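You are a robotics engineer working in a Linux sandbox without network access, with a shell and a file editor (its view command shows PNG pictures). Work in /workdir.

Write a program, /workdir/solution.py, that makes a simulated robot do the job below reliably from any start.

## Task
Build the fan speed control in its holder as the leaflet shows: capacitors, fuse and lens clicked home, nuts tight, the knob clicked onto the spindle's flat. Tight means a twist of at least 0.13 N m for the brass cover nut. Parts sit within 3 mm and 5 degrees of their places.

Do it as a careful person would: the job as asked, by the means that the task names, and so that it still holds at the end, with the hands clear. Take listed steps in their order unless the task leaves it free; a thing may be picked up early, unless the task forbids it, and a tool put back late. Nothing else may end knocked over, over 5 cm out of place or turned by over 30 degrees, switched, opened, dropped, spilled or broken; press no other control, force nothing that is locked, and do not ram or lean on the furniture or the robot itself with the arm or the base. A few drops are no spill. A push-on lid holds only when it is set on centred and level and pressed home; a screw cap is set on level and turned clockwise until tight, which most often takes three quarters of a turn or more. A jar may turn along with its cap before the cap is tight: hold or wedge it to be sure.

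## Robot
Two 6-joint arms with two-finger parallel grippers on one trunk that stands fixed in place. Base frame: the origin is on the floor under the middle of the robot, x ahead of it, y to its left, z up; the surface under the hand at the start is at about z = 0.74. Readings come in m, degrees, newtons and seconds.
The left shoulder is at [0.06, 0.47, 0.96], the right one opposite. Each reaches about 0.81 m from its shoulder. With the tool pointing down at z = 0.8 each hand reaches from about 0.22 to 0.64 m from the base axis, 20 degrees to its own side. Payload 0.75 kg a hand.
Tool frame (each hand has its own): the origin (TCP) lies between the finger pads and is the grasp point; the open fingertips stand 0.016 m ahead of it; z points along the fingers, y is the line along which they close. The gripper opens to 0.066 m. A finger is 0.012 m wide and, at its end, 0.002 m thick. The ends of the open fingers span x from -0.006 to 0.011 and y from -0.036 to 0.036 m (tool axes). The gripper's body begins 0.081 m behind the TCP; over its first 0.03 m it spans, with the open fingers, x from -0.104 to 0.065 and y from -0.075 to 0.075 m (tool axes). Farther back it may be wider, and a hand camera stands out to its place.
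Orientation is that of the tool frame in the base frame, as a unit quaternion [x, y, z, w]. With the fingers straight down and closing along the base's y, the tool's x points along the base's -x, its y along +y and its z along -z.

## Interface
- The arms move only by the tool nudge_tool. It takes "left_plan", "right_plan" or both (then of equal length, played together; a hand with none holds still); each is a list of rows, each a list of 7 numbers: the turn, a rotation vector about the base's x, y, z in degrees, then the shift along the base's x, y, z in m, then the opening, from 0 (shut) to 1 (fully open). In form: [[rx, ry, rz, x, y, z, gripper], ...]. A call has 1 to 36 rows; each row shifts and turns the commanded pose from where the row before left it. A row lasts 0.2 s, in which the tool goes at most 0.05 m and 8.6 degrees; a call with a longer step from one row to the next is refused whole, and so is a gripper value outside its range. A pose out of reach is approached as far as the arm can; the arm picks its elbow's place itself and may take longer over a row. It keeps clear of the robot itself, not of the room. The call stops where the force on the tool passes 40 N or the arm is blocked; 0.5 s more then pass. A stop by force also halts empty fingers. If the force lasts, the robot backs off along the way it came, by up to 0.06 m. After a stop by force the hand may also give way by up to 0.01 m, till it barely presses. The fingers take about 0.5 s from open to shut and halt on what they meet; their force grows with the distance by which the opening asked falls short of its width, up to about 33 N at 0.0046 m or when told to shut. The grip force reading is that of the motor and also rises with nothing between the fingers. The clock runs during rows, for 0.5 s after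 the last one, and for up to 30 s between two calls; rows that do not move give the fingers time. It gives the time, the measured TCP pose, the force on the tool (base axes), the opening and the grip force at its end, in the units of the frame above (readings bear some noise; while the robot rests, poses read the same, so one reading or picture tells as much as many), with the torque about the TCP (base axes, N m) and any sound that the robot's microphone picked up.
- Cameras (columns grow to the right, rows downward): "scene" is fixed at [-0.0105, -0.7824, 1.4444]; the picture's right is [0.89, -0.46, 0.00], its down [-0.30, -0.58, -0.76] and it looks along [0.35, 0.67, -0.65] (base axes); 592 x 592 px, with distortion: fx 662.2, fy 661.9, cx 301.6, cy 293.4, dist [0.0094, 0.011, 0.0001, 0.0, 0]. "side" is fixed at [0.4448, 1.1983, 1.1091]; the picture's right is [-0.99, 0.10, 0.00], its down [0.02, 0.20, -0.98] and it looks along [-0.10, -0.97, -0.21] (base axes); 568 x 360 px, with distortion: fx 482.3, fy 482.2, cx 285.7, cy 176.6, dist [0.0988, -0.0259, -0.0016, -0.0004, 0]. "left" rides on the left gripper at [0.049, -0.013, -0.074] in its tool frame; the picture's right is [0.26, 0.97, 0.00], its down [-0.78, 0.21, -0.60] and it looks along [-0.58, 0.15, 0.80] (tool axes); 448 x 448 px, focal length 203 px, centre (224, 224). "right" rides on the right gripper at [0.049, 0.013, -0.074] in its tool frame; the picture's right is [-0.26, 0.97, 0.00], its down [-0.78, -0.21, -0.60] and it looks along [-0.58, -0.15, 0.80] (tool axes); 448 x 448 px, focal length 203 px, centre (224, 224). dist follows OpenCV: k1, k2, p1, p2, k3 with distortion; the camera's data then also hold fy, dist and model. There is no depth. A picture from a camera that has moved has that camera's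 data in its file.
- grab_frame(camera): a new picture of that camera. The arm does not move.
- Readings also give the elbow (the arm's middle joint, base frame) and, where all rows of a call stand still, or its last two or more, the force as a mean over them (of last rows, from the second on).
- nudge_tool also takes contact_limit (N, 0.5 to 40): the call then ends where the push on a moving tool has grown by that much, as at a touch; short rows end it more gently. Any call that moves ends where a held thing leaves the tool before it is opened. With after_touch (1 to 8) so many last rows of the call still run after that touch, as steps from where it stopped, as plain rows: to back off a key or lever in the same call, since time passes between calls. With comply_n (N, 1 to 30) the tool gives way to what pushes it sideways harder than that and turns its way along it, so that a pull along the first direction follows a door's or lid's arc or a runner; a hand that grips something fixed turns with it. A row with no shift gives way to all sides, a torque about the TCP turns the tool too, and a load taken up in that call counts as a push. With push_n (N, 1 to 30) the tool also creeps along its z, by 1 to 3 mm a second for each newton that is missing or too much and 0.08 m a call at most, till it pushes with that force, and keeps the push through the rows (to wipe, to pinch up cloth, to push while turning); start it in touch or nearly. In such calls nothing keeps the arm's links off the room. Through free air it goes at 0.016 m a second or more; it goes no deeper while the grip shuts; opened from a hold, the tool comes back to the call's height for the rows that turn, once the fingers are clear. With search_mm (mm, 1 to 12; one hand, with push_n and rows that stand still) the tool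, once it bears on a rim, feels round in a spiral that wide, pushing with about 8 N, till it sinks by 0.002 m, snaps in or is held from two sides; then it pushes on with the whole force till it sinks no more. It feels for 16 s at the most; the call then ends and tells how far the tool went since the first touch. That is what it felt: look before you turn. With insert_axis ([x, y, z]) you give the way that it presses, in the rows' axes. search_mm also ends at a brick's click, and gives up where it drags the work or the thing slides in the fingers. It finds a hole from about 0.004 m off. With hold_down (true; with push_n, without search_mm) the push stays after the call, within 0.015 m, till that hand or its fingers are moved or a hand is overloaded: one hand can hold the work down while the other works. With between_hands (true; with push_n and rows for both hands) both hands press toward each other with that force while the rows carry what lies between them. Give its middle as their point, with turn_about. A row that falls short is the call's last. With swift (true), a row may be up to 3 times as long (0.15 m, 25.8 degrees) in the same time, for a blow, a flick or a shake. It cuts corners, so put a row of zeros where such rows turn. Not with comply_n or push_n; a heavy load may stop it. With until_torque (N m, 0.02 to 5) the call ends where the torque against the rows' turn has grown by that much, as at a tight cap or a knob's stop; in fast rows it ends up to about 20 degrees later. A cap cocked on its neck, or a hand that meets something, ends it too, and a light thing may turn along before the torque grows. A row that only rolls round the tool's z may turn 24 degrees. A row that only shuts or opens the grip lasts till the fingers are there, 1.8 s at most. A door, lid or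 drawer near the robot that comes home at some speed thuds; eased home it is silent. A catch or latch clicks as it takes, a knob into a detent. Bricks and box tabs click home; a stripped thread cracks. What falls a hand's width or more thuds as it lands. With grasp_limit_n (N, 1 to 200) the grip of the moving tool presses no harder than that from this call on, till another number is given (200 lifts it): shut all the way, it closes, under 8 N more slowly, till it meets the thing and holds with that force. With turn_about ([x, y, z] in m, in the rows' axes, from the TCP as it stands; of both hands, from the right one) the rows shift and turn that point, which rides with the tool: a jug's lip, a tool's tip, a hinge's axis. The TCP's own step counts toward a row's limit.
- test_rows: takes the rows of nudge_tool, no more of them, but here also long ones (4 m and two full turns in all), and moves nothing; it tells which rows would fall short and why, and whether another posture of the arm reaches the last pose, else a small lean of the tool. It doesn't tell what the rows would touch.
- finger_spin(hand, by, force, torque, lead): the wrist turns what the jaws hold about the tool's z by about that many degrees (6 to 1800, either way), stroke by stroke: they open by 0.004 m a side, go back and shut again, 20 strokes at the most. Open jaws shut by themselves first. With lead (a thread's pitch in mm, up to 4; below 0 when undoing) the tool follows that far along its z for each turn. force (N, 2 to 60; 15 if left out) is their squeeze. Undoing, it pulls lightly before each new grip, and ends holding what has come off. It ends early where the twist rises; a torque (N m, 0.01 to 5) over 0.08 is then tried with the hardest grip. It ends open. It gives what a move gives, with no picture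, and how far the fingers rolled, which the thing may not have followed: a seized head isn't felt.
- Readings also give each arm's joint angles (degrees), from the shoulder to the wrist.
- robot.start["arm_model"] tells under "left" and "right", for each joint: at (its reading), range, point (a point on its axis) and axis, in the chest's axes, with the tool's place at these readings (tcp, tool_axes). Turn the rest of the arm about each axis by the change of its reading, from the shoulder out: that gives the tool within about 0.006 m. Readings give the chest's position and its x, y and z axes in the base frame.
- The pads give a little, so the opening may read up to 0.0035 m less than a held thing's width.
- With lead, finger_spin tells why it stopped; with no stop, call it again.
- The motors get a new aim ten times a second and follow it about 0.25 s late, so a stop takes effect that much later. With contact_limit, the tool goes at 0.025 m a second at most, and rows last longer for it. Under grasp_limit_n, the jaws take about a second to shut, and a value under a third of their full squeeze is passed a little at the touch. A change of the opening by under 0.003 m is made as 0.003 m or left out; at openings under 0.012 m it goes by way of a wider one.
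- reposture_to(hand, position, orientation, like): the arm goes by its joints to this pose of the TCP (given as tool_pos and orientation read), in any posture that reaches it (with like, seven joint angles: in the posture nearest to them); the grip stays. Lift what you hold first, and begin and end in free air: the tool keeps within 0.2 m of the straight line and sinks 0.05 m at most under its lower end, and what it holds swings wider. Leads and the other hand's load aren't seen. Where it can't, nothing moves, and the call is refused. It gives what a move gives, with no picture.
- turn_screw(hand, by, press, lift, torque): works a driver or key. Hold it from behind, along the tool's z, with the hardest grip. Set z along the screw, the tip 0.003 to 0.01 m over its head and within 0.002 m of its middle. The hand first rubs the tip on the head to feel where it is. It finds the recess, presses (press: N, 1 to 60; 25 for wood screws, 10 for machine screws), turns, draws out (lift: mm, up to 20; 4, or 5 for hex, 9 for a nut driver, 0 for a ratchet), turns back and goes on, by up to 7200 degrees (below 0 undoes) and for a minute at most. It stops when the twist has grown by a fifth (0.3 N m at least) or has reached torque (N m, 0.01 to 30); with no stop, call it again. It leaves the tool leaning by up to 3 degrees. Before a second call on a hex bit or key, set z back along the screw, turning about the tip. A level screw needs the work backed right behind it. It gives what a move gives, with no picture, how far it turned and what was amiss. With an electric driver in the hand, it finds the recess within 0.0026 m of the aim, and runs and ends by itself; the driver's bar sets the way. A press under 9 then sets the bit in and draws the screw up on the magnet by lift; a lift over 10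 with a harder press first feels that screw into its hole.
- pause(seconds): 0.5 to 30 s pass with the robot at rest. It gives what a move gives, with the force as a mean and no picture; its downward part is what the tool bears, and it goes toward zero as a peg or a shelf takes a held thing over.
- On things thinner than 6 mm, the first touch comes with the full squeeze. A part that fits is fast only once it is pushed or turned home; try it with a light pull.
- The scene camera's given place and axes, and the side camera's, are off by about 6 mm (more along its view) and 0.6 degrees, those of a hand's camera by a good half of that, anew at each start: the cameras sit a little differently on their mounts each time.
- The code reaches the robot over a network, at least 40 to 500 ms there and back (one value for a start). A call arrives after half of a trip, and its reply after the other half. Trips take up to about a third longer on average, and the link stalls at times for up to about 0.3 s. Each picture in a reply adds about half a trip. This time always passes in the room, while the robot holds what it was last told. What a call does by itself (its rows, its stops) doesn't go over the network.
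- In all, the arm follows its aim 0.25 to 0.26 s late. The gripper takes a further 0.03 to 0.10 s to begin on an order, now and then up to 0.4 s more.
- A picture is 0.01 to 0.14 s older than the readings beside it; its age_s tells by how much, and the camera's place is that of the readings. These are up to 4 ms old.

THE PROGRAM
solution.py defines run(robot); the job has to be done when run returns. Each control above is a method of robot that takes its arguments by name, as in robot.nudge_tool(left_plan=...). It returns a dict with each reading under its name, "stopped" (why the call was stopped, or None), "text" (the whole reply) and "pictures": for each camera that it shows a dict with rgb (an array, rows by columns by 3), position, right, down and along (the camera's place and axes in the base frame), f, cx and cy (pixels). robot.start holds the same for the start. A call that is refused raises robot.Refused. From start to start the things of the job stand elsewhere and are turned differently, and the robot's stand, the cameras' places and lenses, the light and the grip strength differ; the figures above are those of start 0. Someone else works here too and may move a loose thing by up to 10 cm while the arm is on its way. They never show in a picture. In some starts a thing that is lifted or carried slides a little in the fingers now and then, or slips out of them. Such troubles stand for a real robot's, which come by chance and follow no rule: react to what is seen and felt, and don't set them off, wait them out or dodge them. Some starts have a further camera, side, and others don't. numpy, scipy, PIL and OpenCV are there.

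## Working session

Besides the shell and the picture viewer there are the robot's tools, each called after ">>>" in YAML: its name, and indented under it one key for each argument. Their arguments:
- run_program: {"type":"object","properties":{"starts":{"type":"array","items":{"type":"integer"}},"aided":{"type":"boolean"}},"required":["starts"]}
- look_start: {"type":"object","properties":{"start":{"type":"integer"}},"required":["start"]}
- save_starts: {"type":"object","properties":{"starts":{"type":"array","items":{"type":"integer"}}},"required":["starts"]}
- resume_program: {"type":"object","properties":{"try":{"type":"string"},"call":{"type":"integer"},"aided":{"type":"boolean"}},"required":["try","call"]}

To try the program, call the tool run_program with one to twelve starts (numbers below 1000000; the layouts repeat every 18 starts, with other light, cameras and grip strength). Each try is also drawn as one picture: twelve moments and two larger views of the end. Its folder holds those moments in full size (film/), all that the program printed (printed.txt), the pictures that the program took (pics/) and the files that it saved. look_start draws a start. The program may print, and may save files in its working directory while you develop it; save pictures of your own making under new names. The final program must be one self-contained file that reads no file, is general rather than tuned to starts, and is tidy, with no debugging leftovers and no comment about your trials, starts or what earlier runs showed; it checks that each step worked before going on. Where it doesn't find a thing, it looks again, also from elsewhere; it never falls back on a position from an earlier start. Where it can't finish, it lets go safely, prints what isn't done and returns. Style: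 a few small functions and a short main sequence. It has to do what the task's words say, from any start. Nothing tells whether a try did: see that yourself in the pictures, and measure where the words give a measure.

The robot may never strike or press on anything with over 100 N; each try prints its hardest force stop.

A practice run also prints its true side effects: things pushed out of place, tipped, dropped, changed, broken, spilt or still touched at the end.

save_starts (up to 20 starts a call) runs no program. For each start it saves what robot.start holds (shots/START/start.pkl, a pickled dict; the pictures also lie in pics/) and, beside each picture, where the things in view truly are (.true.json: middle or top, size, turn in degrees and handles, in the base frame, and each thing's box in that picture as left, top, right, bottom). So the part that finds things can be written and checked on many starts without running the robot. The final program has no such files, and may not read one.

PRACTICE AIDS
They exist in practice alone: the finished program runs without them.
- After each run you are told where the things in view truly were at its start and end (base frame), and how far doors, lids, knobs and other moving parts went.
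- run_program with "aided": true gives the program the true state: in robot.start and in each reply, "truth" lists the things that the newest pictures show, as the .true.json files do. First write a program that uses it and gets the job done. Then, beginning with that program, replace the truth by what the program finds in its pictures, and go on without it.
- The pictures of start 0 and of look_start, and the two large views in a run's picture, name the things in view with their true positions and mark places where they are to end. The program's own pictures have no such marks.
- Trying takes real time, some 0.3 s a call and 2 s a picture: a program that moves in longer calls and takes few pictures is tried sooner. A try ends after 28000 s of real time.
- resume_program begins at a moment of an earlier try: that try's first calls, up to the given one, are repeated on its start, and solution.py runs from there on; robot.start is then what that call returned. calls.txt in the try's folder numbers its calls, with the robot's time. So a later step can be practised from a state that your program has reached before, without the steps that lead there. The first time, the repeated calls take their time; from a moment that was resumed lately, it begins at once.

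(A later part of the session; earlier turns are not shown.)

```bash
cd /workdir && cat src/arm.py src/room.py
```

```text
# ---------------------------------------------------------------- one arm: readings, calibration and moves

FULL_WIDTH = .0659
# Degrees by which a joint's command must lead it: against sag, and against friction in the way it moves.
SAG, SAG_PER_LOAD = np.array([0, -.14, 0, 0, .05, 0]), np.array([0, -.135, -.165, -.9, -.85, 0])
FRICTION, FRICTION_PER_LOAD = np.array([.26, .09, .05, .25, .2, .4]), np.array([0, .087, .12, 0, 0, 0])
USUAL_LAG = np.array([.3, .25, .35, .6, .5, .9])
COMPLIANCE = np.array([1.3, .22, .25, .6, .6, 4.])  # degrees for each N m
# Likely size of each calibration term: joint offsets, shoulder shift, camera shift and camera turn.
CALIBRATION_SPREAD = np.r_[1, 1, 1, 3.5, 3, 3, [8 * MM] * 3, [.6 * MM] * 3, [.004] * 3]


class Setback(Exception):
    """A step did not work."""


class Arm:
    def __init__(self, robot, side):
        self.robot, self.side, self.sign = robot, side, 1 if side == 'left' else -1
        self.shoulder = np.add(robot.start['arm_model'][side]['point'][1], robot.start['chest position'])
        self.calibration, self.sightings = np.zeros(15), []
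        self.opening, self.load, self.table_colour, self.heard = FULL_WIDTH, None, None, ''
        self.read(robot.start)
        self.aim, self.ways = self.q, np.ones(6)
        self.mount = inverse(self.reported) @ camera_pose(robot.start['pictures'][side])

    def read(self, reply):
        """Take in a reply; the joint angles are sharpened by the finer readings of the tool's pose."""
        get = lambda name: np.array(reply[f'{self.side}_{name}'], float)
        self.reported = pose(Rotation.from_quat(get('orientation')).as_matrix(), get('tool_pos'))
        q = get('joint angles')[[0, 1, 3, 4, 5, 6]] * [-self.sign, 1, 1, -self.sign, 1, -self.sign]
        weight = np.repeat([1 / (.06 * MM), 1 / .0008], 3)
        slope = np.radians(jacobian(self.shoulder, q)) * weight[:, None]
        miss = step_between(chain(self.shoulder, q)[6], self.reported) * weight
        self.q = q + np.linalg.solve(slope.T @ slope + np.eye(6) / .04 ** 2, slope.T @ miss)
        self.width, self.force, self.torque = float(get('gripper_width')), get('force'), get('torque')
        self.heard += reply.get('heard', '')
        self.trouble = reply['stopped'] or next((key for key in reply if 'out of reach' in key or 'leant on' in key), None)

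    def frames(self, q, calibration=None):
        terms = self.calibration if calibration is None else calibration
        return chain(self.shoulder + terms[6:9], q + terms[:6])

    @property
    def tool(self):
        return self.frames(self.q)[6]

    def camera(self, q, calibration=None):
        terms = self.calibration if calibration is None else calibration
        return self.frames(q, terms)[6] @ nudged(self.mount, terms[9:])

    def joints(self, T):
        return joints_for(self.shoulder + self.calibration[6:9], T) - self.calibration[:6]

    @property
    def clicked(self):
        """Whether something has snapped home since the last grasp."""
        return 'snap' in self.heard

    @property
    def load_swings(self):
        """Whether the load is large enough to turn in the fingers by its own weight."""
        return self.load is not None and self.load[0].radii.max() > .06

    def levelled(self, path):
        """The path with the load kept as level as the joints allow."""
        tools = self.frames(path)[6]
        ups = (tools @ self.load[1])[:, :3, 2]
        ramp = np.linspace(0, 8, len(path))[:, None]
        upright = Rotation.from_rotvec(np.cross(ups, Z) * np.minimum(ramp, ramp[::-1]).clip(0, 1)).as_matrix()
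        return self.joints(pose(upright @ tools[:, :3, :3], tools[:, :3, 3])).clip(JOINT_LOW, JOINT_HIGH)

    def recalibrate(self, base, base_spread):
        """Fit the calibration to all sightings of the base; gives the base's pose, corrected within its spread."""
        q, seen, trust = (np.array(part) for part in zip(*self.sightings))
        roots = np.swapaxes(np.linalg.cholesky(trust), 1, 2)
        placed = lambda scaled: base @ shift(np.r_[scaled[15:17], 0] * base_spread) @ turn(Z, scaled[17] * base_spread * 300)

        def misses(scaled):
            steps = step_between(placed(scaled), self.camera(q, scaled[:15] * CALIBRATION_SPREAD) @ seen)
            errors = (roots @ steps[..., None])[..., 0]
            return np.r_[(errors / (1 + (errors ** 2).sum(1, keepdims=True) / 25) ** .25).ravel(), scaled]

        best = least_squares(misses, np.r_[self.calibration / CALIBRATION_SPREAD, 0, 0, 0]).x
        self.calibration = best[:15] * CALIBRATION_SPREAD
        return placed(best)

    def look(self):
        reply = self.robot.grab_frame(camera=self.side)
        self.heard += reply.get('heard', '')
        fingers = fingers_at(self.tool, self.width, FINGER_MASKS)
        view = View(reply['pictures'][self.side], self.camera(self.q), fingers, self.table_colour)
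        self.table_colour = view.table_colour
        return view

    def lead(self, q, ways):
        """How far the command must lead the joints at q while they move in the given ways."""
        load = gravity_load(self.shoulder, q)
        return SAG + SAG_PER_LOAD * load + ways * (FRICTION + FRICTION_PER_LOAD * np.abs(load))

    def command(self, aims, **options):
        """Send the joint commands as rows of tool steps."""
        aims = cut_into_rows(self.shoulder, self.aim, cut_into_rows(self.shoulder, self.aim, np.clip(aims, *JOINT_STOPS)))
        for first in range(0, len(aims), 36):
            batch = np.array([self.aim, *aims[first:first + 36]])
            poses = chain(self.shoulder, batch)[6]
            steps = step_between(poses[:-1], poses[1:])
            rows = np.c_[np.degrees(steps[:, 3:]), steps[:, :3], np.full(len(steps), self.opening / FULL_WIDTH)]
            self.read(self.robot.nudge_tool(**{f'{self.side}_plan': rows.tolist()}, **options))
            self.aim = batch[-1]
            if self.trouble:
                self.aim = self.q
                raise Setback(f'the {self.side} arm met with trouble: {self.trouble}')

    def follow(self, path, speed=1.):
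        """Pass through the joint angles of the path, slowing toward its end. The robot's own idea of the commanded
        pose drifts under load, so an unusual lag at the end is put down to that."""
        points = np.array([self.q, *path])
        lengths = np.r_[0, np.cumsum(row_lengths(self.shoulder, points))] / speed
        count = int(lengths[-1] * 1.3 + 2)
        shares = np.sin(np.linspace(0, np.pi / 2, count + 1)[1:] * .8) / np.sin(np.pi * .4)
        rows = np.array([np.interp(shares * lengths[-1], lengths + np.arange(len(points)) * 1e-9, joint)
                         for joint in points.T]).T
        rows[-1], ways, turning_point = points[-1], [], self.q
        for q in rows:
            moved = np.abs(q - turning_point) > .04
            self.ways = np.where(moved, np.sign(q - turning_point), self.ways)
            turning_point = np.where(moved, q, turning_point)
            ways.append(self.ways)
        aims = rows + self.lead(rows, np.array(ways))
        self.command([*aims, aims[-1]])
        lag = rows[-1] - self.q
        self.aim = self.aim - lag + lag.clip(-USUAL_LAG, USUAL_LAG)

    def line_to(self, T):
        """Joint angles along the straight way from here to the tool pose T."""
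        start, step = self.tool, step_between(self.tool, T)
        count = int(max(np.linalg.norm(step[:3]) / (8 * MM), np.linalg.norm(step[3:]) / .08)) + 1
        return self.joints(np.array([nudged(start, step * (k + 1) / count) for k in range(count)]))

    def glide(self, T, speed=.3):
        self.follow(self.line_to(T), speed)

    def slope(self, point):
        """Shift of a point of the tool, and its turn, for each radian of each joint."""
        slope = jacobian(self.shoulder, self.q + self.calibration[:6])
        slope[:3] -= cross_matrix(self.tool[:3, :3] @ point) @ slope[3:]
        return slope

    def grip(self, width, **options):
        self.opening = np.clip(width, 0, FULL_WIDTH)
        self.command([self.aim] * 3, **options)


class Stroke:
    """A short way straight down to a tool pose. Gone again it ends much alike, despite the joints' friction,
    so the aim can be corrected by what a point of the tool missed."""

    LENGTH = 11 * MM

    def __init__(self, arm, T, point):
        self.arm, self.point, self.end = arm, point, shift(3.5 * MM * Z) @ T
        self.q, self.depth = arm.joints(self.end), None
        line = self.offsets([-self.LENGTH])[0]
        self.out = np.copysign(np.maximum(np.abs(line), [0, 0, 0, .7, .7, 0]), line)
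        self.out[np.abs(self.out) < .25] = 0
        arm.follow([*arm.line_to(shift(self.LENGTH * Z) @ self.end)[:-1], self.q + self.out], .3)

    def offsets(self, depths):
        return self.arm.joints(shift(-np.outer(depths, Z)) @ self.end) - self.arm.joints(self.end)

    def aims(self, offsets, way):
        self.arm.ways = np.where(self.out, way * np.sign(self.out), self.arm.ways)
        return self.q + offsets + self.arm.lead(self.q, self.arm.ways)

    def go(self, depth=0., force=0.):
        """Draw back, unless already there, and come in; then on by the depth, and press with the force."""
        rows = []
        if self.depth is not None:
            rows += list(self.aims(self.offsets(np.arange(self.depth, 0, -3 * MM)), 1)) if self.depth else []
            rows += list(self.aims(np.outer([.3, .7, 1, 1], self.out), 1))
        rows += list(self.aims(np.outer([.75, .52, .33, .18, .07, 0], self.out), -1))
        self.depth = 0.
        self.press(depth, force, rows)

    def press(self, depth, force, rows=()):
        """From where the last stroke ended go on to this depth, and bring the downward force to this one."""
        push = -COMPLIANCE * force * self.arm.slope(self.point)[2]
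        if rows:
            rows = [*rows, *self.aims(self.offsets(np.linspace(0, depth, int(depth / MM) + 2)[1:]), -1)]
            rows += list(rows[-1] + np.outer([.3, .6, 1], push)) if force else []
        else:
            rows = list(np.linspace(self.arm.aim, self.aims(self.offsets([depth]), -1)[0] + push, 6)[1:])
        self.depth = depth
        self.arm.command(rows + rows[-1:] * 2)

    def miss(self, T):
        return step_between(self.arm.tool @ shift(self.point), T @ shift(self.point))

    def correct(self, step):
        """Move the aim by this step; joints that take no part in the stroke move only if they must."""
        weight = np.repeat([1 / (.15 * MM), 1 / .01], 3)
        slope, cost = np.radians(self.arm.slope(self.point)) * weight[:, None], np.where(self.out, .3, 4.)
        for _ in range(2):
            move = np.linalg.solve(slope.T @ slope + np.diag(cost ** 2), slope.T @ (step * weight))
            stuck = (self.out == 0) & (np.abs(move) < .2)
            cost[stuck] = 1e3
        self.arm.ways = np.where((self.out == 0) & ~stuck, np.sign(move), self.arm.ways)
        self.q = self.q + move

    def reach(self, T, within, tries=5):
        """Repeat the stroke till the point ends within so many mm of where the pose T has it."""
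        for k in range(tries):
            self.go()
            miss = self.miss(T)
            report('stroke', mmdeg(miss))
            near = np.linalg.norm(miss[:3] / within) < MM and np.linalg.norm(miss[3:]) < .025
            self.correct(miss * (.4 if near else .7 if k else .95))
            if near:
                break


def row_lengths(shoulder, points):
    """How many rows at full speed each step between the joint angles takes."""
    poses = chain(shoulder, points)[6]
    steps = step_between(poses[:-1], poses[1:])
    return np.max([np.linalg.norm(steps[:, :3], axis=1) / .04, np.linalg.norm(steps[:, 3:], axis=1) / .13,
                   np.abs(np.diff(points, axis=0)).max(1) / 9], axis=0)


def cut_into_rows(shoulder, start, aims):
    points = np.array([start, *aims])
    counts = (row_lengths(shoulder, points) / 1.05).astype(int) + 1
    return np.concatenate([np.linspace(a, b, n + 1)[1:] for a, b, n in zip(points, points[1:], counts)])


def camera_pose(picture):
    left, _, right = np.linalg.svd(np.transpose([picture[axis] for axis in ('right', 'down', 'along')]))
    return pose(left @ right, picture['position'])


# ---------------------------------------------------------------- what stands where, and ways round it

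TABLE_Z, BASE_Z, TRAY_Z = .74, .7595, .752
FINGER_SKINS = [np.r_[Shape(finger.solids[:1]).skin(3.5), Shape(finger.solids[1:]).skin(8)] for finger in FINGERS]
BODY_SKIN = HAND_BODY.skin(13)
UNEXPLORED = Shape([block((0, 1000), (-1000, 1000), (0, 75), TABLE, 500)])
WALL = Shape([block((121, 300), (-900, 900), (0, 900), BACKDROP, 500)])


class Room:
    def __init__(self, robot):
        self.arms = [Arm(robot, 'right'), Arm(robot, 'left')]
        self.things, self.inland = {'stand': (STAND, np.eye(4))}, None
        self.fitted, self.failed_grasps = set(), {part.name: [] for part in PARTS}

    def pose_of(self, name):
        return self.things[name][1]

    @contextmanager
    def careful(self):
        """Keep well above the table while it isn't known what stands on it."""
        self.things['unexplored'] = (UNEXPLORED, shift(TABLE_Z * Z))
        try:
            yield
        finally:
            del self.things['unexplored']

    @contextmanager
    def trying(self, part, grasp):
        """Remember the grasp if what is done with it fails."""
        try:
            yield
        except Setback:
            self.failed_grasps[part.name].append(grasp)
            raise

    def prepare(self, views, *left_out):
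        """Tell the views which things they should show, except those left out."""
        for view in views:
            things = [thing for name, thing in self.things.items() if name not in left_out + ('unexplored',)]
            view.expect(things, BACKDROP if 'table' in self.things else TABLE)
        return views

    def clearance(self, arm, q, width, load=None, ignore=(), far=.025):
        """Least distance, up to far, from the hand, its forearm and its load to all else, for each set of joints."""
        frames = arm.frames(np.atleast_2d(q))
        skins = [skin + side * width / 2 * Y for skin, side in zip(FINGER_SKINS, (-1, 1))] + [BODY_SKIN]
        local = np.concatenate(skins + ([apply(load[1], load[0].skin_points)] if load else []))
        forearm = apply(frames[2], np.outer([.15, .2, .25, .3], Z))
        points = np.concatenate([apply(frames[6], local), forearm], 1).reshape(-1, 3)
        slack = np.tile(np.r_[np.interp(-local[:, 2], [.02, .08], [0, 3 * MM]), [.035] * 4], len(forearm))
        distance, floor = np.minimum(points[:, 2] - TABLE_Z - slack, far), points[:, 2] - slack - far
        for name, (shape, T) in self.things.items():
            if name not in ignore and name != 'table':
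                corners = apply(T, shape.corners)
                near = np.flatnonzero(floor < corners[:, 2].max())
                for k, (low, high) in enumerate(zip(corners.min(0)[:2], corners.max(0))):
                    near = near[np.abs(points[near, k] - (low + high) / 2) < (high - low) / 2 + slack[near] + far]
                gaps = shape.distance(apply(inverse(T), points[near]), slack[near] + far) - slack[near]
                distance[near] = np.minimum(distance[near], gaps)
        return distance.reshape(len(forearm), -1).min(1)

    def route(self, arm, goal, ignore=()):
        """Joint angles that lead to the goal clear of everything, or None."""
        check = lambda q: self.clearance(arm, q, arm.opening if arm.load is None else arm.width, arm.load, ignore)
        ends = np.array([arm.q, goal])
        if (goal != goal.clip(*JOINT_STOPS)).any():
            return None
        end_room, end_points = check(ends), arm.frames(ends)[6][:, :3, 3]
        lifts = sorted(product((0, 7, 15, 28, 45), repeat=2), key=sum)
        for lift, tuck in [(lift, tuck) for tuck in (0, .5, 1) for lift in lifts]:
            vias = ends - np.outer(lift, np.eye(6)[1])
            vias[:, 1:3] += tuck * ([-15, 115] - vias[:, 1:3])
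            corners = np.array([ends[0], *vias, ends[1]])
            path = np.concatenate([np.linspace(a, b, int(n * 4) + 2)[1:] for a, b, n in
                                   zip(corners, corners[1:], row_lengths(arm.shoulder, corners))])
            if arm.load_swings:
                path = arm.levelled(path)
                if np.abs(np.diff(path, axis=0)).max() > 15:
                    continue
            away = np.linalg.norm(arm.frames(path)[6][:, None, :3, 3] - end_points, axis=2)
            needed = np.minimum((end_room - 2 * MM + .2 * away).min(1), 14 * MM)
            if (check(path[::4]) >= needed[::4]).all() and (check(path) >= needed).all():
                return path
        return None

    def travel(self, arm, goal, ignore=()):
        path = self.route(arm, goal, ignore)
        if path is None:
            raise Setback(f'no free way for the {arm.side} arm')
        arm.follow(path, 1. if arm.load is None else .45 if arm.load_swings else .7)

    def park(self, arm):
        self.travel(arm, arm.joints(hand_pose([.26, .42 * arm.sign, 1.02], -15 * arm.sign)))

    def take_turn(self, arm):
        """Clear the other arm out of the way."""
        other = self.arms[arm is self.arms[0]]
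        if other.tool[1, 3] * other.sign < .38 or other.tool[2, 3] < .98:
            self.park(other)


def strain(q):
    """How near joint angles come to their limits; infinite beyond them."""
    margin = np.minimum(q - JOINT_LOW, JOINT_HIGH - q)
    return np.where(margin.min(-1) > 0, np.exp(-margin.clip(0) / 10).sum(-1), np.inf)
```

```bash
cd /workdir && cat src/plan.py src/find.py
```

```text
# ---------------------------------------------------------------- choosing grasps, and stops on the table between them

HAND_HULL = np.r_[FINGERS[0].corners, FINGERS[1].corners, HAND_BODY.corners]
BACK_OFF, COST_PER_CARRY = 45 * MM, 1.5
Carry = namedtuple('Carry', 'arm grasp width opening pick target last')


def lift_for(part):
    return max(35 * MM, part.entry + 12 * MM)


def stops_for(room, part, now, rests):
    """Poses on the table with room round them: near where the part is now, and near the base on both sides."""
    spots = np.dstack([CHART, np.full(CHART.shape[:2], TABLE_Z)])
    gaps = np.min([shape.distance(apply(inverse(T), spots + 6 * MM * Z)).clip(None, .03)
                   for name, (shape, T) in room.things.items() if name not in (part.name, 'table')], 0).astype(np.float32)
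    wishes = [apply(now, part.shape.middle)]
    wishes += [apply(room.pose_of('base'), np.array([-.115, y, 0])) for y in (0, -.05, .05, -.12, .12, -.22, .22)]
    distances = np.linalg.norm(CHART - np.array(wishes)[:, None, None, :2], axis=-1) + 9 * (room.inland < 35 * MM)
    stops, half = [], int(np.linalg.norm(part.shape.high - part.shape.middle) / CHART_STEP) + 1
    for rest in rests:
        for yaw in range(0, 1 if part.round and abs(rest[2, 2]) > .99 else 360, 15):
            T, footprint = part.resting(turn(Z, yaw) @ rest, 0 * Z), np.zeros((2 * half + 1,) * 2, np.uint8)
            corners = np.int32(apply(T, part.shape.corners)[:, 1::-1] / CHART_STEP + half + .5)
            free = cv2.erode(gaps, cv2.fillConvexPoly(footprint, cv2.convexHull(corners), 1))
            costs = (distances - free + 9 * (free < 7 * MM)).reshape(len(wishes), -1)
            stops += [shift(spots.reshape(-1, 3)[k]) @ T for k in set(costs.argmin(1)[costs.min(1) < 1])]
    return stops


def reach_costs(arm, part, stands, last=False):
    """Rough cost of each twin and grasp for the part at each of the poses, seeing only the table and the joints.
    At the last pose the camera should look steeply down, and the shoulder needs some way left to press with."""
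    grasps, widths, _, fitting = part.grasps
    twins = stands[:, None] @ part.twins
    ups = np.einsum('sti,gij->stgj', twins[..., 2, :], grasps).astype(np.float32)
    costs = np.full(ups.shape[:-1], np.inf, np.float32)
    index = np.nonzero((ups[..., 2] < -.45) & (np.abs(ups[..., 1]) < .6))
    up = ups[index]
    lowest = (up[:, :3] @ np.float32(HAND_HULL.T)).min(1) + up[:, 3] - np.abs(up[:, 1]) * widths[index[2]] / 2
    index = tuple(k[lowest > TABLE_Z + .5 * MM] for k in index)
    tools = twins[index[:2]] @ grasps[index[2]]
    q, slant = arm.joints(tools), 1 + tools[:, 2, :3] @ arm.mount[:3, 2]
    costs[index] = strain(q) + 2 * np.abs(tools[:, 2, 1]) + (slant + part.clicks * (q[:, 1] - 64).clip(0) / 2 if last else .3 * slant)
    return np.where(fitting | (not last), costs, np.inf)


def room_cost(room, arm, part, tool, width, last=False):
    """Cost of the lack of room for coming to this tool pose and rising from it, and the opening to come with."""
    rise, spares = (part.entry + 12 * MM, [(5, 0)]) if last else (lift_for(part), [(7, .4), (13, .1), (20, 0)])
    q = arm.joints(np.array([tool @ shift(-share * BACK_OFF * Z) for share in (0, .2, .5, 1)]
                            + [shift(share * rise * Z) @ tool for share in (.3, .6, 1)]))
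    if not np.isfinite(strain(q)).all() or np.abs(q - q[0]).max() > 45:
        return np.inf, width
    options = [(np.inf, width)]
    for spare, cost in spares:
        opening = min(width + spare * MM, FULL_WIDTH)
        for count in (1, len(q)):
            gap = room.clearance(arm, q[:count], opening, ignore=[part.name], far=8 * MM).min()
            if gap < .3 * MM:
                return min(options)
        options.append((cost + 1.5 * np.exp(-gap / (1.5 * MM)), opening))
    return min(options)


def cheapest_chain(costs, grasp_costs, count):
    """The cheapest carries, as (arm, grasp, from, to), from the first pose to one beyond the count; and their cost."""
    value, choices = np.where(np.arange(costs.shape[1]) < count, np.inf, 0).astype(np.float32), []
    for _ in range(4):
        onward = costs + value[:, None]
        total = costs + (onward.min(1) + grasp_costs + COST_PER_CARRY)[:, None]
        choices.append((onward, total))
        value = np.minimum(value, total.min((0, 2)))
        if np.isfinite(value[0]) and len(choices) > 1:
            break
    chain, here = [], 0
    while np.isfinite(value[0]) and here < count:
        onward, total = choices.pop()
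        arm, grasp = np.unravel_index(total[:, here].argmin(), total[:, here].shape)
        chain.append((arm, grasp, here, onward[arm, :, grasp].argmin()))
        here = chain[-1][3]
    return chain, value[0]


def grasp_costs_for(room, part):
    """What speaks against each grasp itself; those like one that has failed cost more."""
    grasps, _, costs, _ = part.grasps
    for failed in room.failed_grasps[part.name]:
        costs = costs + 1.2 * np.exp(-(turn_apart(part.twins, inverse(failed), inverse(grasps)) / 30) ** 2)
    return costs


def plan_carries(room, part, stands, goal):
    """The first carry of the cheapest chain over these poses to the goal that has room everywhere, and the chain's
    cost. A part that clicks home straightens itself, so it may come leaning a little for the sake of reach."""
    (grasps, widths, _, _), grasp_costs = part.grasps, grasp_costs_for(room, part)
    leans = np.array([0, 2.5, 5] if part.clicks else [0])
    goals, count = shift(goal[:3, 3]) @ turn(Y, -leans) @ pose(goal[:3, :3]), len(stands)
    costs = np.array([np.r_[reach_costs(arm, part, stands), reach_costs(arm, part, goals, True)] for arm in room.arms])
    costs[:, count:] += (leans[:, None, None] / 2.5) ** 1.6
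    stands = np.r_[stands, goals]
    useful = np.flatnonzero((np.isfinite(costs).any(2).sum(1) > 1).any(0))
    costs, checked = costs[..., useful], {}
    least = costs.min(2)
    while len(useful):
        chain, total = cheapest_chain(least, np.float32(grasp_costs[useful]), count)
        if not chain:
            break
        ends = [(a, s, costs[a, s, :, g].argmin(), g) for a, g, *pair in chain for s in pair]
        if all(end in checked for end in ends):
            (a, g, _, target), (tool, opening) = chain[0], checked[ends[0]]
            return Carry(room.arms[a], grasps[useful[g]], widths[useful[g]], opening, tool,
                         stands[target] @ part.twins[ends[1][2]], target >= count), total
        for a, s, t, g in [end for end in (ends[0], *ends[::-1]) if end not in checked][:1]:
            tool = stands[s] @ part.twins[t] @ grasps[useful[g]]
            cost, opening = room_cost(room, room.arms[a], part, tool, widths[useful[g]], s >= count)
            checked[a, s, t, g] = tool, opening
            costs[a, s, t, g] += cost
            least[a, s, g] = costs[a, s, :, g].min()
    return None, np.inf


def next_carry(room, part, goal):
    """Take the part straight to its goal if that is easy, else by way of the table; None if neither will do."""
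    now = room.pose_of(part.name)
    carry, cost = plan_carries(room, part, now[None], goal)
    if cost < 2 * COST_PER_CARRY + 1.5:
        return carry
    return plan_carries(room, part, np.array([now, *stops_for(room, part, now, part.stops)]), goal)[0]


def any_carry(room, part):
    """Any way to lift the part, or None. The fingers may come askew, as they turn the part when they shut."""
    now, yaws = room.pose_of(part.name), np.array([0, 12, -12, 24, -24])
    middle, (grasps, widths) = shift(apply(now, part.shape.middle)), part.grasps[:2]
    stands = middle @ turn(Z, yaws) @ inverse(middle) @ now
    costs = np.array([reach_costs(arm, part, stands) for arm in room.arms])
    costs += grasp_costs_for(room, part) + np.abs(yaws)[:, None, None] / 10
    for a, s, t, g in np.argwhere(np.isfinite(costs))[np.argsort(costs[np.isfinite(costs)])]:
        tool = stands[s] @ part.twins[t] @ grasps[g]
        cost, opening = room_cost(room, room.arms[a], part, tool, widths[g] + abs(yaws[s]) / 6 * MM)
        if np.isfinite(cost):
            return Carry(room.arms[a], grasps[g], widths[g], opening, tool, None, False)
    return None


def free_stop(room, arm, part):
    """A pose on the table, or just over it, at which the arm can let go of the part as it holds it."""
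    now = arm.tool @ arm.load[1]
    options = []
    for rests, extra in ((part.stops + part.rests[1:], 0), ([pose(now[:3, :3])], 3)):
        targets = (np.array(stops_for(room, part, now, rests))[:, None] @ part.twins).reshape(-1, 4, 4)
        tools = targets @ inverse(arm.load[1])
        lowest = (tools[:, 2, :3] @ HAND_HULL.T).min(1) + tools[:, 2, 3] - np.abs(tools[:, 2, 1]) * (arm.width / 2 + 4 * MM)
        drops = (TABLE_Z + MM - lowest).clip(0)
        costs = extra + strain(arm.joints(tools)) + 400 * drops + np.linalg.norm(step_between(arm.tool, tools), axis=1) / 3
        options += [(cost, shift(drop * Z) @ target) for cost, drop, target in zip(costs, drops, targets) if cost < 12]
    for _, target in sorted(options, key=lambda option: option[0]):
        tool = target @ inverse(arm.load[1])
        if (np.isfinite(room_cost(room, arm, part, tool, arm.width)[0])
                and room.route(arm, arm.joints(shift(25 * MM * Z) @ tool)) is not None):
            return target
    raise Setback(f'there is no room to set the {part.name} down')


# ---------------------------------------------------------------- finding the parts

RANDOM = np.random.default_rng(0)


def map_furniture(room, views):
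    """Find the table's outline, the leaflet and the parts board."""
    base = room.pose_of('base')
    green = cv2.morphologyEx(np.uint8(chart(views, [TABLE], TABLE_Z)[..., 0] > .4), cv2.MORPH_OPEN, np.ones((4, 4)))
    outline = cv2.approxPolyDP(cv2.convexHull(cv2.findNonZero(green)), 1, True)[:, 0]
    top = cv2.fillConvexPoly(0 * green, cv2.convexHull(outline), 1)
    room.inland = cv2.distanceTransform(np.pad(top, 1), cv2.DIST_L2, 5)[1:-1, 1:-1] * CHART_STEP
    yaw = np.degrees(np.arctan2(base[1, 0], base[0, 0]))
    behind = np.abs((CHART - base[:2, 3]) @ base[:2, 0] - .13) < .09
    guess, _ = spot(room.prepare(views, 'leaflet', 'wall'), LEAFLET_FOOT, (BACKDROP, TABLE), TABLE_Z, yaw + np.arange(-8, 9), behind)
    leaflet = refine(views, LEAFLET, guess, spread((6, 8, .3), (.1, .1, 1)), (9, 6, 4, 2)).pose
    table = Shape([Solid([(*CHART[i, j] / MM, z) for j, i in outline for z in (-30, -4)], TABLE, 999)])
    room.things.update(leaflet=(LEAFLET, leaflet), wall=(WALL, leaflet), table=(table, shift(TABLE_Z * Z)))
    guess, match = spot(room.prepare(views), TRAY, (WOOD,), TRAY_Z, range(-90, 90, 3), top)
    fits = [refine(views, TRAY, guess @ turn(Z, half), spread((5, 5, 1), (.2, .2, 2)), (7, 4, 2, 1.5)) for half in (0, 180)]
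    if match > .25:
        room.things['tray'] = (TRAY, max(fits, key=lambda fit: fit.share).pose)


def colour_evidence(views, part):
    """For each view and paint of the part, a picture that is above 0 for that paint and below 0 against it."""
    evidence = []
    for view in views:
        strange, maps = view.strangeness(), {}
        for paint in set(part.shape.patches[2]) - {BARE}:
            like = np.maximum(view.likeness(paint), .5 * strange) - .35
            maps[paint] = np.where(view.unexplained(paint) > 0, like, np.minimum(like, .5 * strange) - .1).astype(np.float32)
        evidence.append(maps)
    return evidence


def colour_match(views, evidence, part, poses):
    """For each pose, how much of the part's surface shows its paints, beside a part of its mean size that all does."""
    points, normals, paints = part.shape.patches
    placed, gain = apply(poses, points), 0
    weights = np.where((paints == STEEL) & (part.paint != STEEL), .4, 1)
    for view, maps in zip(views, evidence):
        eye = unit(apply(inverse(poses), view.camera[:3, 3][None])[:, 0] - part.shape.middle)
        areas, pixels = np.maximum(eye @ normals.T, 0) * weights, view.project(placed)
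        areas *= view.inside(pixels)
        for paint, picture in maps.items():
            gain = gain + (areas[:, paints == paint] * sample(picture, pixels[:, paints == paint])).sum(1)
    return gain / (len(views) * .65 * (np.linalg.norm(normals, axis=1) @ weights) / 4)


def rough_poses(views, evidence, part, poses, count, level):
    """Move the poses about, level or freely, till they match the colours; gives the best few and their matches."""
    poses, middle = poses @ shift(part.shape.middle), shift(-part.shape.middle)
    size = np.linalg.norm(part.shape.high - part.shape.middle)
    scale = np.r_[[3 * MM + size / 10] * 2, np.array([3 * MM, .15, .15]) * (not level), .15]
    for shrink in np.geomspace(1, .15, 10):
        steps = RANDOM.normal(size=(len(poses), 8 + 200 // len(poses), 6)) * scale * shrink
        steps[:, 0] = 0
        turns = Rotation.from_rotvec(steps[..., 3:].reshape(-1, 3)).as_matrix().reshape(steps.shape[:2] + (3, 3))
        trials = pose(turns @ poses[:, None, :3, :3], poses[:, None, :3, 3] + steps[..., :3])
        lowest = (trials[..., 2, :3] @ (part.shape.corners - part.shape.middle).T).min(-1) + trials[..., 2, 3]
        trials[..., 2, 3] += np.maximum(TABLE_Z - MM - lowest, 0)
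        scores = colour_match(views, evidence, part, trials.reshape(-1, 4, 4) @ middle).reshape(trials.shape[:2])
        poses, scores = trials[np.arange(len(poses)), scores.argmax(1)], scores.max(1)
        keep = distinct(part, poses, scores)[:max(count, int(len(poses) * .7))]
        poses, scores = poses[keep], scores[keep]
    return poses[:count] @ middle, scores[:count]


def resting_poses(room, part, rest, place):
    """The part at rest, turned all ways, with its first solid above the place and on whatever is there."""
    below = [thing for name, thing in room.things.items() if name in ('tray', 'base', 'contact disc', 'cover') and name != part.name]
    eye = np.r_[place[:2], 1]
    depths = cast(below, eye, unit(np.array([(x, y, -.25) for x, y in product((-4 * MM, 0, 4 * MM), repeat=2)])))[0]
    T = part.resting(rest, np.r_[0, 0, max(1 - np.median(depths), TABLE_Z)])
    return shift(eye - Z) @ turn(Z, np.arange(0, 360, 20)) @ shift(-apply(T, part.shape.middles[0]) * [1, 1, 0]) @ T


def distinct(part, poses, scores):
    """Indices of the poses, best first, without those that are turned nearly like a better one."""
    keep = []
    for k in np.argsort(-scores):
        if not keep or turn_apart(part.look_alikes, poses[k], poses[keep]).min() > 18:
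            keep.append(k)
    return keep


def turn_apart(twins, T, others):
    """Degrees between a pose and others, at the twin that is nearest."""
    traces = np.einsum('tij,...ij->...t', (T @ twins)[:, :3, :3], others[..., :3, :3])
    return np.degrees(np.arccos(np.clip((traces.max(-1) - 1) / 2, -1, 1)))


def views_of(views, point, count):
    """The views that show the point best."""
    def merit(view):
        pixel = view.project(point)
        seen = view.inside(pixel, 15) and view.expected[int(pixel[1]) // 4, int(pixel[0]) // 4] not in (FINGER, BACKDROP)
        return seen / np.linalg.norm(point - view.camera[:3, 3])
    return [view for view in sorted(views, key=merit, reverse=True)[:count] if merit(view)]


def candidates(room, views, part):
    """Where the views show something like the part: (match, pose), best first."""
    room.prepare(views, part.name)
    size = np.sqrt(np.prod(np.sort(part.shape.high - part.shape.low)[1:])) / CHART_STEP / 3
    peaks = []
    for height in (TABLE_Z, TRAY_Z, BASE_Z):
        top = min(apply(part.resting(part.rests[0], height * Z), part.shape.solids[0].corners)[:, 2].max(), height + .04)
        like = chart(views, [part.paint], .7 * top + .3 * height)[..., 0] * (room.inland > 0)
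        score = cv2.GaussianBlur(like, (0, 0), size) - .7 * cv2.GaussianBlur(like, (0, 0), 2.5 * size)
        peaks += [(score[i, j], *CHART[i, j], height) for i, j in np.argwhere((score == cv2.dilate(score, np.ones((7, 7)))) & (score > .02))]
    found, places = [], []
    for score, *place in sorted(peaks, reverse=True):
        near = views_of(views, np.array(place), 4)
        if near and len(found) < 4 and score > .35 * max(peaks)[0] and all(np.linalg.norm(np.subtract(place, other)[:2]) > .018 for other in places):
            starts = np.concatenate([resting_poses(room, part, rest, place) for rest in part.rests[:2]])
            poses, scores = rough_poses(near, colour_evidence(near, part), part, starts, 1, True)
            found.append((scores[0], poses[0]))
            places.append(place)
    return sorted(found, key=lambda find: -find[0])


def line_evidence(views, part, T):
    """How well the part's thin lines (pins, pointer) stand out where this pose shows them; below 0 if they don't."""
    total = 0.
    for view, (start, end) in product(views, part.lines):
        points, eye = apply(T, np.linspace(start, end, 6)), view.camera[:3, 3]
        pixels, distance = view.project(points), np.linalg.norm(points - eye, axis=1)
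        scale = view.focal / distance.mean()
        across = unit(pixels[-1] - pixels[0]) @ [[0, 1], [-1, 0]] * scale * MM
        seen = view.inside(pixels) & (cast(view.hiders + [(part.shape, T)], eye, view.rays(pixels))[0] > distance - 2.5 * MM)
        profile = np.sqrt(sample(view.rgb, pixels[:, None] + np.arange(-3, 3.1, .5)[:, None] * across))
        if seen.sum() > 2:
            profile = profile[seen].mean(0)
            ridge = np.minimum(*[np.linalg.norm(profile[4:9] - flank, axis=1) for flank in (profile[:5], profile[8:])]).max()
            total += (min(ridge, 3) - .8) * np.linalg.norm(pixels[-1] - pixels[0]) / np.linalg.norm(end - start) / 1500
    return total


def off_place(room, part, T):
    """How far this pose of the part is from its place: to the side and upward in m, and turned in degrees."""
    home = room.pose_of('base') @ part.place
    way = apply(T, part.shape.middle) - apply(home, part.shape.middle)
    tilt = np.degrees(np.arccos(np.clip((part.twins[:, 2, 2] * T[2, 2]).max(), -1, 1)))
    return np.linalg.norm(way[:2]), way[2], tilt if part.round else turn_apart(part.twins, T, home)


def unrest(room, part, T):
    """A penalty for a pose that floats, sinks into something, leans on nothing or is an unusual one to rest in."""
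    if off_place(room, part, T)[0] < 4 * MM:
        return 0
    points = apply(T, part.shape.skin_points)
    gaps = [points[:, 2].min() - TABLE_Z] + [shape.distance(apply(inverse(U), points)).min()
                                             for name, (shape, U) in room.things.items() if name not in (part.name, 'table')]
    first, second = np.sort(gaps)[:2] / MM
    lean = min(np.linalg.norm((part.twins[:, :3, :3] @ T[2, :3]) - rest[2, :3], axis=1).min() for rest in part.rests)
    unusual = min(abs(T[2, 2] - part.rests[0][2, 2]), 1.5)
    return min(.03 * max(abs(first) - 1, 0), .2) + min(lean, .1) * (.3 + (second > 3)) + .05 * unusual


def fit_part(room, views, part, guess):
    """The pose near the guess that best matches edges and colours in the views, and how well it does."""
    evidence, place = colour_evidence(room.prepare(views, part.name), part), apply(guess, part.shape.middles[0])
    level, free, reaches = spread((4, 4, .5), (.5, .5, 12)), spread(4, 12), (7, 5, 3, 2, 1.5)
    fits, middle = [], shift(part.shape.middles[0])
    if off_place(room, part, guess)[0] < 4 * MM:
        fits.append(refine(views, part.shape, guess, free, reaches))
    for rest in part.rests:
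        poses = rough_poses(views, evidence, part, resting_poses(room, part, rest, place), 1 + (len(part.rests) < 5), True)[0]
        fits += [refine(views, part.shape, T, level, reaches) for T in poses]
    leans = pose(Rotation.from_rotvec(RANDOM.normal(size=(54, 3)) * [.5, .5, 0]).as_matrix(), place + 3 * MM * Z) @ shift(-place)
    starts = leans @ np.tile(resting_poses(room, part, part.rests[0], place), (3, 1, 1))
    fits += [refine(views, part.shape, T, free, reaches) for T in rough_poses(views, evidence, part, starts, 5, False)[0]]
    if part.pointed:
        pointed = [max(fit.pose @ turn(Z, np.arange(0, 360, 8)), key=lambda T: line_evidence(views, part, T)) for fit in fits]
        fits = [refine(views, part.shape, T, free if k else level, reaches[1:]) for k, T in enumerate(pointed)]
    length = np.median([fit.length for fit in fits]) + 2
    match = lambda fit: colour_match(views, evidence, part, fit.pose[None])[0]
    merit = lambda fit: ((fit.share - .3) * fit.length / length + .3 * match(fit) - unrest(room, part, fit.pose)
                         + .03 * line_evidence(views, part, fit.pose))
    best = max(fits, key=merit)
    if len(part.twins) > 1:
        others = [best.pose @ middle @ turn(axis, 180) @ inverse(middle) for axis in (X, Y)]
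    elif part.pointed:
        others = []
    else:
        others = best.pose @ middle @ turn(Z, np.arange(20, 360, 20)) @ inverse(middle)
        others = others[np.argsort(-colour_match(views, evidence, part, others))[:6]]
    prior = free if unrest(room, part, best.pose) > .02 else level
    best = max([best] + [refine(views, part.shape, T, prior, reaches[1:]) for T in others], key=merit)
    return best.pose, best.share, match(best)


def find_among(room, views, part):
    """Place the part where the views show it best; False if they don't show it."""
    found = candidates(room, views, part)
    fits = [fit_part(room, views_of(views, apply(T, part.shape.middle), 4) or views, part, T)
            for match, T in found if match > max(found[0][0] - .2, 0)]
    fits = [fit for fit in fits if fit[1] > .33 and fit[2] > .1]
    if fits:
        room.things[part.name] = (part.shape, max(fits, key=lambda fit: fit[1] + .5 * fit[2])[0])
    report('find', part.name, [(round(float(f[1]), 2), round(float(f[2]), 2)) for f in fits])
    return bool(fits)


def nearest_arm(room, point):
    return min(room.arms, key=lambda arm: np.linalg.norm(point - arm.shoulder))


def inspect(room, part):
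    """Look at the part from close by and from three sides; False if it isn't where it was."""
    guess, views = room.pose_of(part.name), []
    middle, size = apply(guess, part.shape.middle), np.linalg.norm(part.shape.high - part.shape.middle)
    for extra in (.02, 0, 0):
        arm = nearest_arm(room, middle)
        arm.opening = FULL_WIDTH
        view = look_at(room, arm, middle, .115 + size * .8 + extra, views, -.3)
        views += [view] if view else []
    if not views:
        return False
    T, share, match = fit_part(room, views, part, guess)
    report('inspect', part.name, len(views), share, match, views=views, part=part, T=T)
    if share < .33 or match < .2:
        return False
    room.things[part.name] = (part.shape, T)
    return True


def locate(room, part):
    """Make sure where the part is: look where it was, then round about, then all over the table."""
    if part.name in room.things:
        if inspect(room, part):
            return
        middle = apply(room.things.pop(part.name)[1], part.shape.middle) * [1, 1, 0] + TRAY_Z * Z
        with room.careful():
            views = [look_at(room, nearest_arm(room, middle + step), middle + step, .22)
                     for step in .06 * np.array([-X, Y, X, -Y])]
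        if find_among(room, [view for view in views if view], part) and inspect(room, part):
            return
    room.things.pop(part.name, None)
    with room.careful():
        views = survey(room, room.arms[0]) + survey(room, room.arms[1])
    if not (find_among(room, views, part) and inspect(room, part)):
        room.things.pop(part.name, None)
        raise Setback(f'the {part.name} is not to be seen')
```

```bash
cd /workdir && w(){ awk -v a=$2 -v b=$3 '$1+0>=a && $1+0<=b' runs/017_start$1/printed.txt | grep -v -E "stroke|assembly" | cut -c1-150 | sed 's/  */ /g'; }; grep -n -E "CK|sweep" runs/017_start12/printed.txt | cut -c1-100 | tail -25; w 12 2000 2700 | head -90
```

```text
709: 3627 SETBACK the right arm met with trouble: stopped in row 16 (right hand): the held thing lef
710: 3627 CK 1247 setback
713: 3645 CK 1255 on near nut
714: 3645 sweep right 145 h110 t30 low h-30 t30 low
730: 3756 SETBACK the right arm met with trouble: stopped in row 23 (right hand): the held thing lef
731: 3756 CK 1287 setback
734: 3776 CK 1295 on near nut
735: 3776 sweep right 145 h110 t30 low h-30 t30 low
752: 3903 SETBACK the right arm met with trouble: stopped in row 24 (right hand): the held thing lef
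753: 3903 CK 1332 setback
756:403.2 ('SETBACK', 'the yellow capacitor is not where it was')
757:447.5 ('SETBACK', 'the fingers missed the yellow capacitor')
758:790.2 ('SETBACK', 'the yellow capacitor does not go home')
759:2489.2 ('SETBACK', 'the right arm met with trouble: stopped in row 17 (right hand): the held thi
760:2626.0 ('SETBACK', 'the right arm met with trouble: stopped in row 32 (right hand): the held thi
761:2750.0 ('SETBACK', 'the right arm met with trouble: stopped in row 15 (right hand): the held thi
762:2861.5 ('SETBACK', 'the right arm met with trouble: stopped in row 19 (right hand): the held thi
763:2948.8 ('SETBACK', 'the right arm met with trouble: stopped in row 35 (right hand): the held thi
764:3091.0 ('SETBACK', 'the right arm met with trouble: stopped in row 18 (right hand): the held thi
765:3232.9 ('SETBACK', 'the right arm met with trouble: stopped in row 30 (right hand): the held thi
766:3347.3 ('SETBACK', 'the right arm met with trouble: stopped in row 27 (right hand): the held thi
767:3481.3 ('SETBACK', 'the right arm met with trouble: stopped in row 10 (right hand): the held thi
768:3626.9 ('SETBACK', 'the right arm met with trouble: stopped in row 16 (right hand): the held thi
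769:3756.0 ('SETBACK', 'the right arm met with trouble: stopped in row 23 (right hand): the held thi
770:3903.1 ('SETBACK', 'the right arm met with trouble: stopped in row 24 (right hand): the held thi
 2001 peck [-0.59 -0.1 ] [-0.08 1.24 21.48 0.78 0.56 -0.02] [-1.9 -0.5 1.8]
 2003 lowered 9.0 17.34 [1.8 0.7 0.9]
 2005 lowered 13.0 12.75 [-1.1 -0.8 1.7]
 2007 lowered 17.0 7.39 [-1.3 -1.7 0.8]
 2009 lowered 21.0 4.78 [2. 1.7 0.8]
 2011 lowered 25.0 3.99 [-5.2 -3.2 4.8]
 2013 press 5 3.6 [-6.5 -5.3 6.2]
 2022 placed cover [0.72 0.72 0.18] [ 0.9 0.55 1. -0.7 0.16 0.4 ] ([0.566, -0.069, 0.783], -89.0, 0)
 2022 off cover 1.27 1.0 0.82
 2022 CK 717 done cover
 2033 inspect near nut 3 0.71 0.66
 2033 off near nut 311.83 -59.95 90.22
 2033 carry near nut right 17.6 h-22 t38 low h0 t52 top True
 2046 approach near nut 0.71 [ 0.22 0.08 0.03 0. 0. -0.28]
 2055 gripped 16.5 17.6
 2058 load near nut 1 [0.6 0.7 0.71] [0.2 0.12 0.1 0.03 0. 0.01]
 2070 load near nut 0 [0.7 0.7 0.71] [-0. 0. -0. 0. 0. 0.]
 2081 load near nut 0 [0.69 0.7 0.73] [-0. 0. 0. 0. 0. 0.]
 2086 peck [0. 0.] [-0.64 0.44 9.53 0.45 0.29 -0.23] [-0.1 0.4 1. ]
 2088 lowered 7.5 6.16 [ 0.5 -0.8 2.3]
 2090 lowered 10.0 5.22 [-1.6 -0.5 4.3]
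 2092 lowered 12.5 5.22 [-5.2 -4.3 7.4]
 2094 press 5 4.87 [-4.4 -5.6 8.3]
 2104 placed near nut [0.69 0.69 0.69] [-0.59 0.18 4.54 0.18 -0.25 0.03] ([0.522, -0.062, 0.815], -177.0, 0)
 2104 off near nut 0.66 4.54 0.31
 2104 CK 751 on near nut
 2104 sweep right 135 h105 t25 low h-25 t25 low
 2109 nut 0.74 4.52 ([0.522, -0.062, 0.815], -177.0, 0)
 2137 turned 32.4 16.2 M [0.06 0.01 0.14] F [-10.7 -12.8 -0.7]
 2145 nut 0.73 4.19 ([0.521, -0.061, 0.814], 53.0, 0)
 2156 turned 33.3 16.3 M [-0.09 0.18 0.02] F [2.5 3.5 1.4]
 2164 nut 0.75 3.76 ([0.521, -0.061, 0.814], -73.0, 0)
 2174 turned 32.8 16.5 M [ 0.03 -0.03 0.16] F [ -8.1 -10.3 1.1]
 2182 nut 0.75 3.35 ([0.52, -0.062, 0.814], 157.0, 0)
 2193 turned 33.1 16.3 M [ 0.04 -0.1 0.09] F [ -9.1 -11.2 0.3]
 2202 nut 0.75 3.05 ([0.521, -0.061, 0.814], 24.0, 0)
 2212 turned 33.0 16.2 M [ 0.02 -0.05 0.15] F [ -9.6 -12.1 2.3]
 2220 nut 0.73 2.68 ([0.521, -0.061, 0.813], -102.0, 0)
 2231 turned 32.9 16.5 M [-0.21 0.03 0.12] F [ -9.4 -12.5 1.6]
 2239 nut 0.78 2.39 ([0.521, -0.061, 0.813], 129.0, 0)
 2250 turned 33.3 16.3 M [-0.2 0.06 0.11] F [-6.6 -8.7 0.9]
 2258 nut 0.75 2.14 ([0.521, -0.062, 0.813], -3.0, 0)
 2268 turned 33.0 16.2 M [-0.04 -0.08 0.14] F [-10.3 -12.8 1.5]
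 2277 nut 0.75 1.78 ([0.521, -0.061, 0.812], -133.0, 0)
 2287 turned 33.4 16.5 M [-0.29 0.17 0.09] F [-6.1 -9.1 2. ]
 2295 nut 0.75 1.62 ([0.521, -0.061, 0.812], 97.0, 0)
 2306 turned 33.2 16.3 M [-0.21 0.17 0.12] F [ -8.7 -10.8 1.4]
 2314 nut 0.72 1.45 ([0.521, -0.061, 0.812], -38.0, 0)
 2325 turned 33.3 16.2 M [-0.02 -0.03 0.14] F [ -9.6 -11.7 0.4]
 2333 nut 0.7 0.88 ([0.521, -0.061, 0.812], -166.0, 0)
 2344 turned 33.1 16.5 M [-0.17 -0.01 0.17] F [-10.6 -13. 1.2]
 2352 nut 0.73 0.89 ([0.521, -0.061, 0.811], 63.0, 0)
 2363 turned 33.0 16.3 M [-0.15 0.18 0.12] F [-10.3 -11.6 0.9]
 2371 nut 0.71 0.49 ([0.522, -0.061, 0.811], -69.0, 0)
 2382 turned 33.1 16.3 M [-0.12 0.04 0.16] F [-11.7 -13.6 2.2]
 2390 nut 0.73 0.06 ([0.521, -0.062, 0.811], 166.0, 0)
 2400 turned 33.5 16.5 M [-0.16 0.16 0.13] F [ -9.2 -12.9 0.8]
 2409 nut 0.76 -0.23 ([0.521, -0.061, 0.81], 37.0, 0)
 2419 turned 33.0 16.3 M [-0.11 0.08 0.16] F [-10.7 -13.9 2.6]
 2428 nut 0.76 -0.47 ([0.521, -0.061, 0.81], -97.0, 0)
 2438 turned 33.2 16.6 M [-0.21 0.11 0.23] F [ -8.7 -11.2 0.3]
 2446 nut 0.74 -0.71 ([0.521, -0.061, 0.81], 153.0, 0)
 2457 turned 32.4 16.6 M [-0.23 0.1 0.27] F [-6. -9.4 0.5]
 2465 nut 0.74 -0.86 ([0.521, -0.062, 0.81], 150.0, 0)
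 2475 turned 32.9 14.2 M [-0.05 0.03 0.12] F [ -8.5 -13.3 2.2]
 2483 nut 0.71 -0.8 ([0.521, -0.061, 0.81], 149.0, 0)
 2489 STOPPED stopped in row 17 (right hand): the held thing left the tool; the commanded pose is now the measured one
 2489 SETBACK the right arm met with trouble: stopped in row 17 (right hand): the held thing left the tool; the commanded pose is now the measured one
 2489 CK 875 setback
 2506 inspect near nut 3 0.7 0.52
 2506 off near nut 0.8 0.17 0.21
 2506 CK 883 on near nut
 2506 sweep right 145 h110 t30 low h-30 t30 low
 2518 nut 0.75 0.01 ([0.52, -0.063, 0.81], 149.0, 0)
 2546 turned 32.9 16.3 M [ 0.08 -0.02 0.31] F [ -7.8 -11. 1.3]
 2555 nut 0.75 -0.25 ([0.521, -0.062, 0.81], 146.0, 0)
 2567 turned 33.0 16.3 M [-0.22 0.02 0.26] F [-3.6 -8.9 1. ]
 2576 nut 0.76 -0.48 ([0.521, -0.061, 0.81], 144.0, 0)
 2588 turned 32.8 16.2 M [ 0.03 -0.02 0.37] F [ -7.6 -12.3 1.1]
 2596 nut 0.76 -0.59 ([0.521, -0.062, 0.81], 143.0, 0)
 2609 turned 32.6 16.0 M [-0.11 -0.01 0.14] F [4.2 2.2 3.5]
 2617 nut 0.75 -0.79 ([0.521, -0.062, 0.81], 141.0, 0)
 2626 STOPPED stopped in row 32 (right hand): the held thing left the tool; the commanded pose is now the measured one
 2626 SETBACK the right arm met with trouble: stopped in row 32 (right hand): the held thing left the tool; the commanded pose is now the measured one
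 2626 CK 917 setback
 2645 inspect near nut 3 0.62 0.48
 2645 off near nut 0.69 -0.03 0.9
 2645 CK 925 on near nut
 2645 sweep right 140 h110 t30 low h-25 t30 low
 2651 nut 0.73 -0.03 ([0.52, -0.063, 0.81], 140.0, 0)
```

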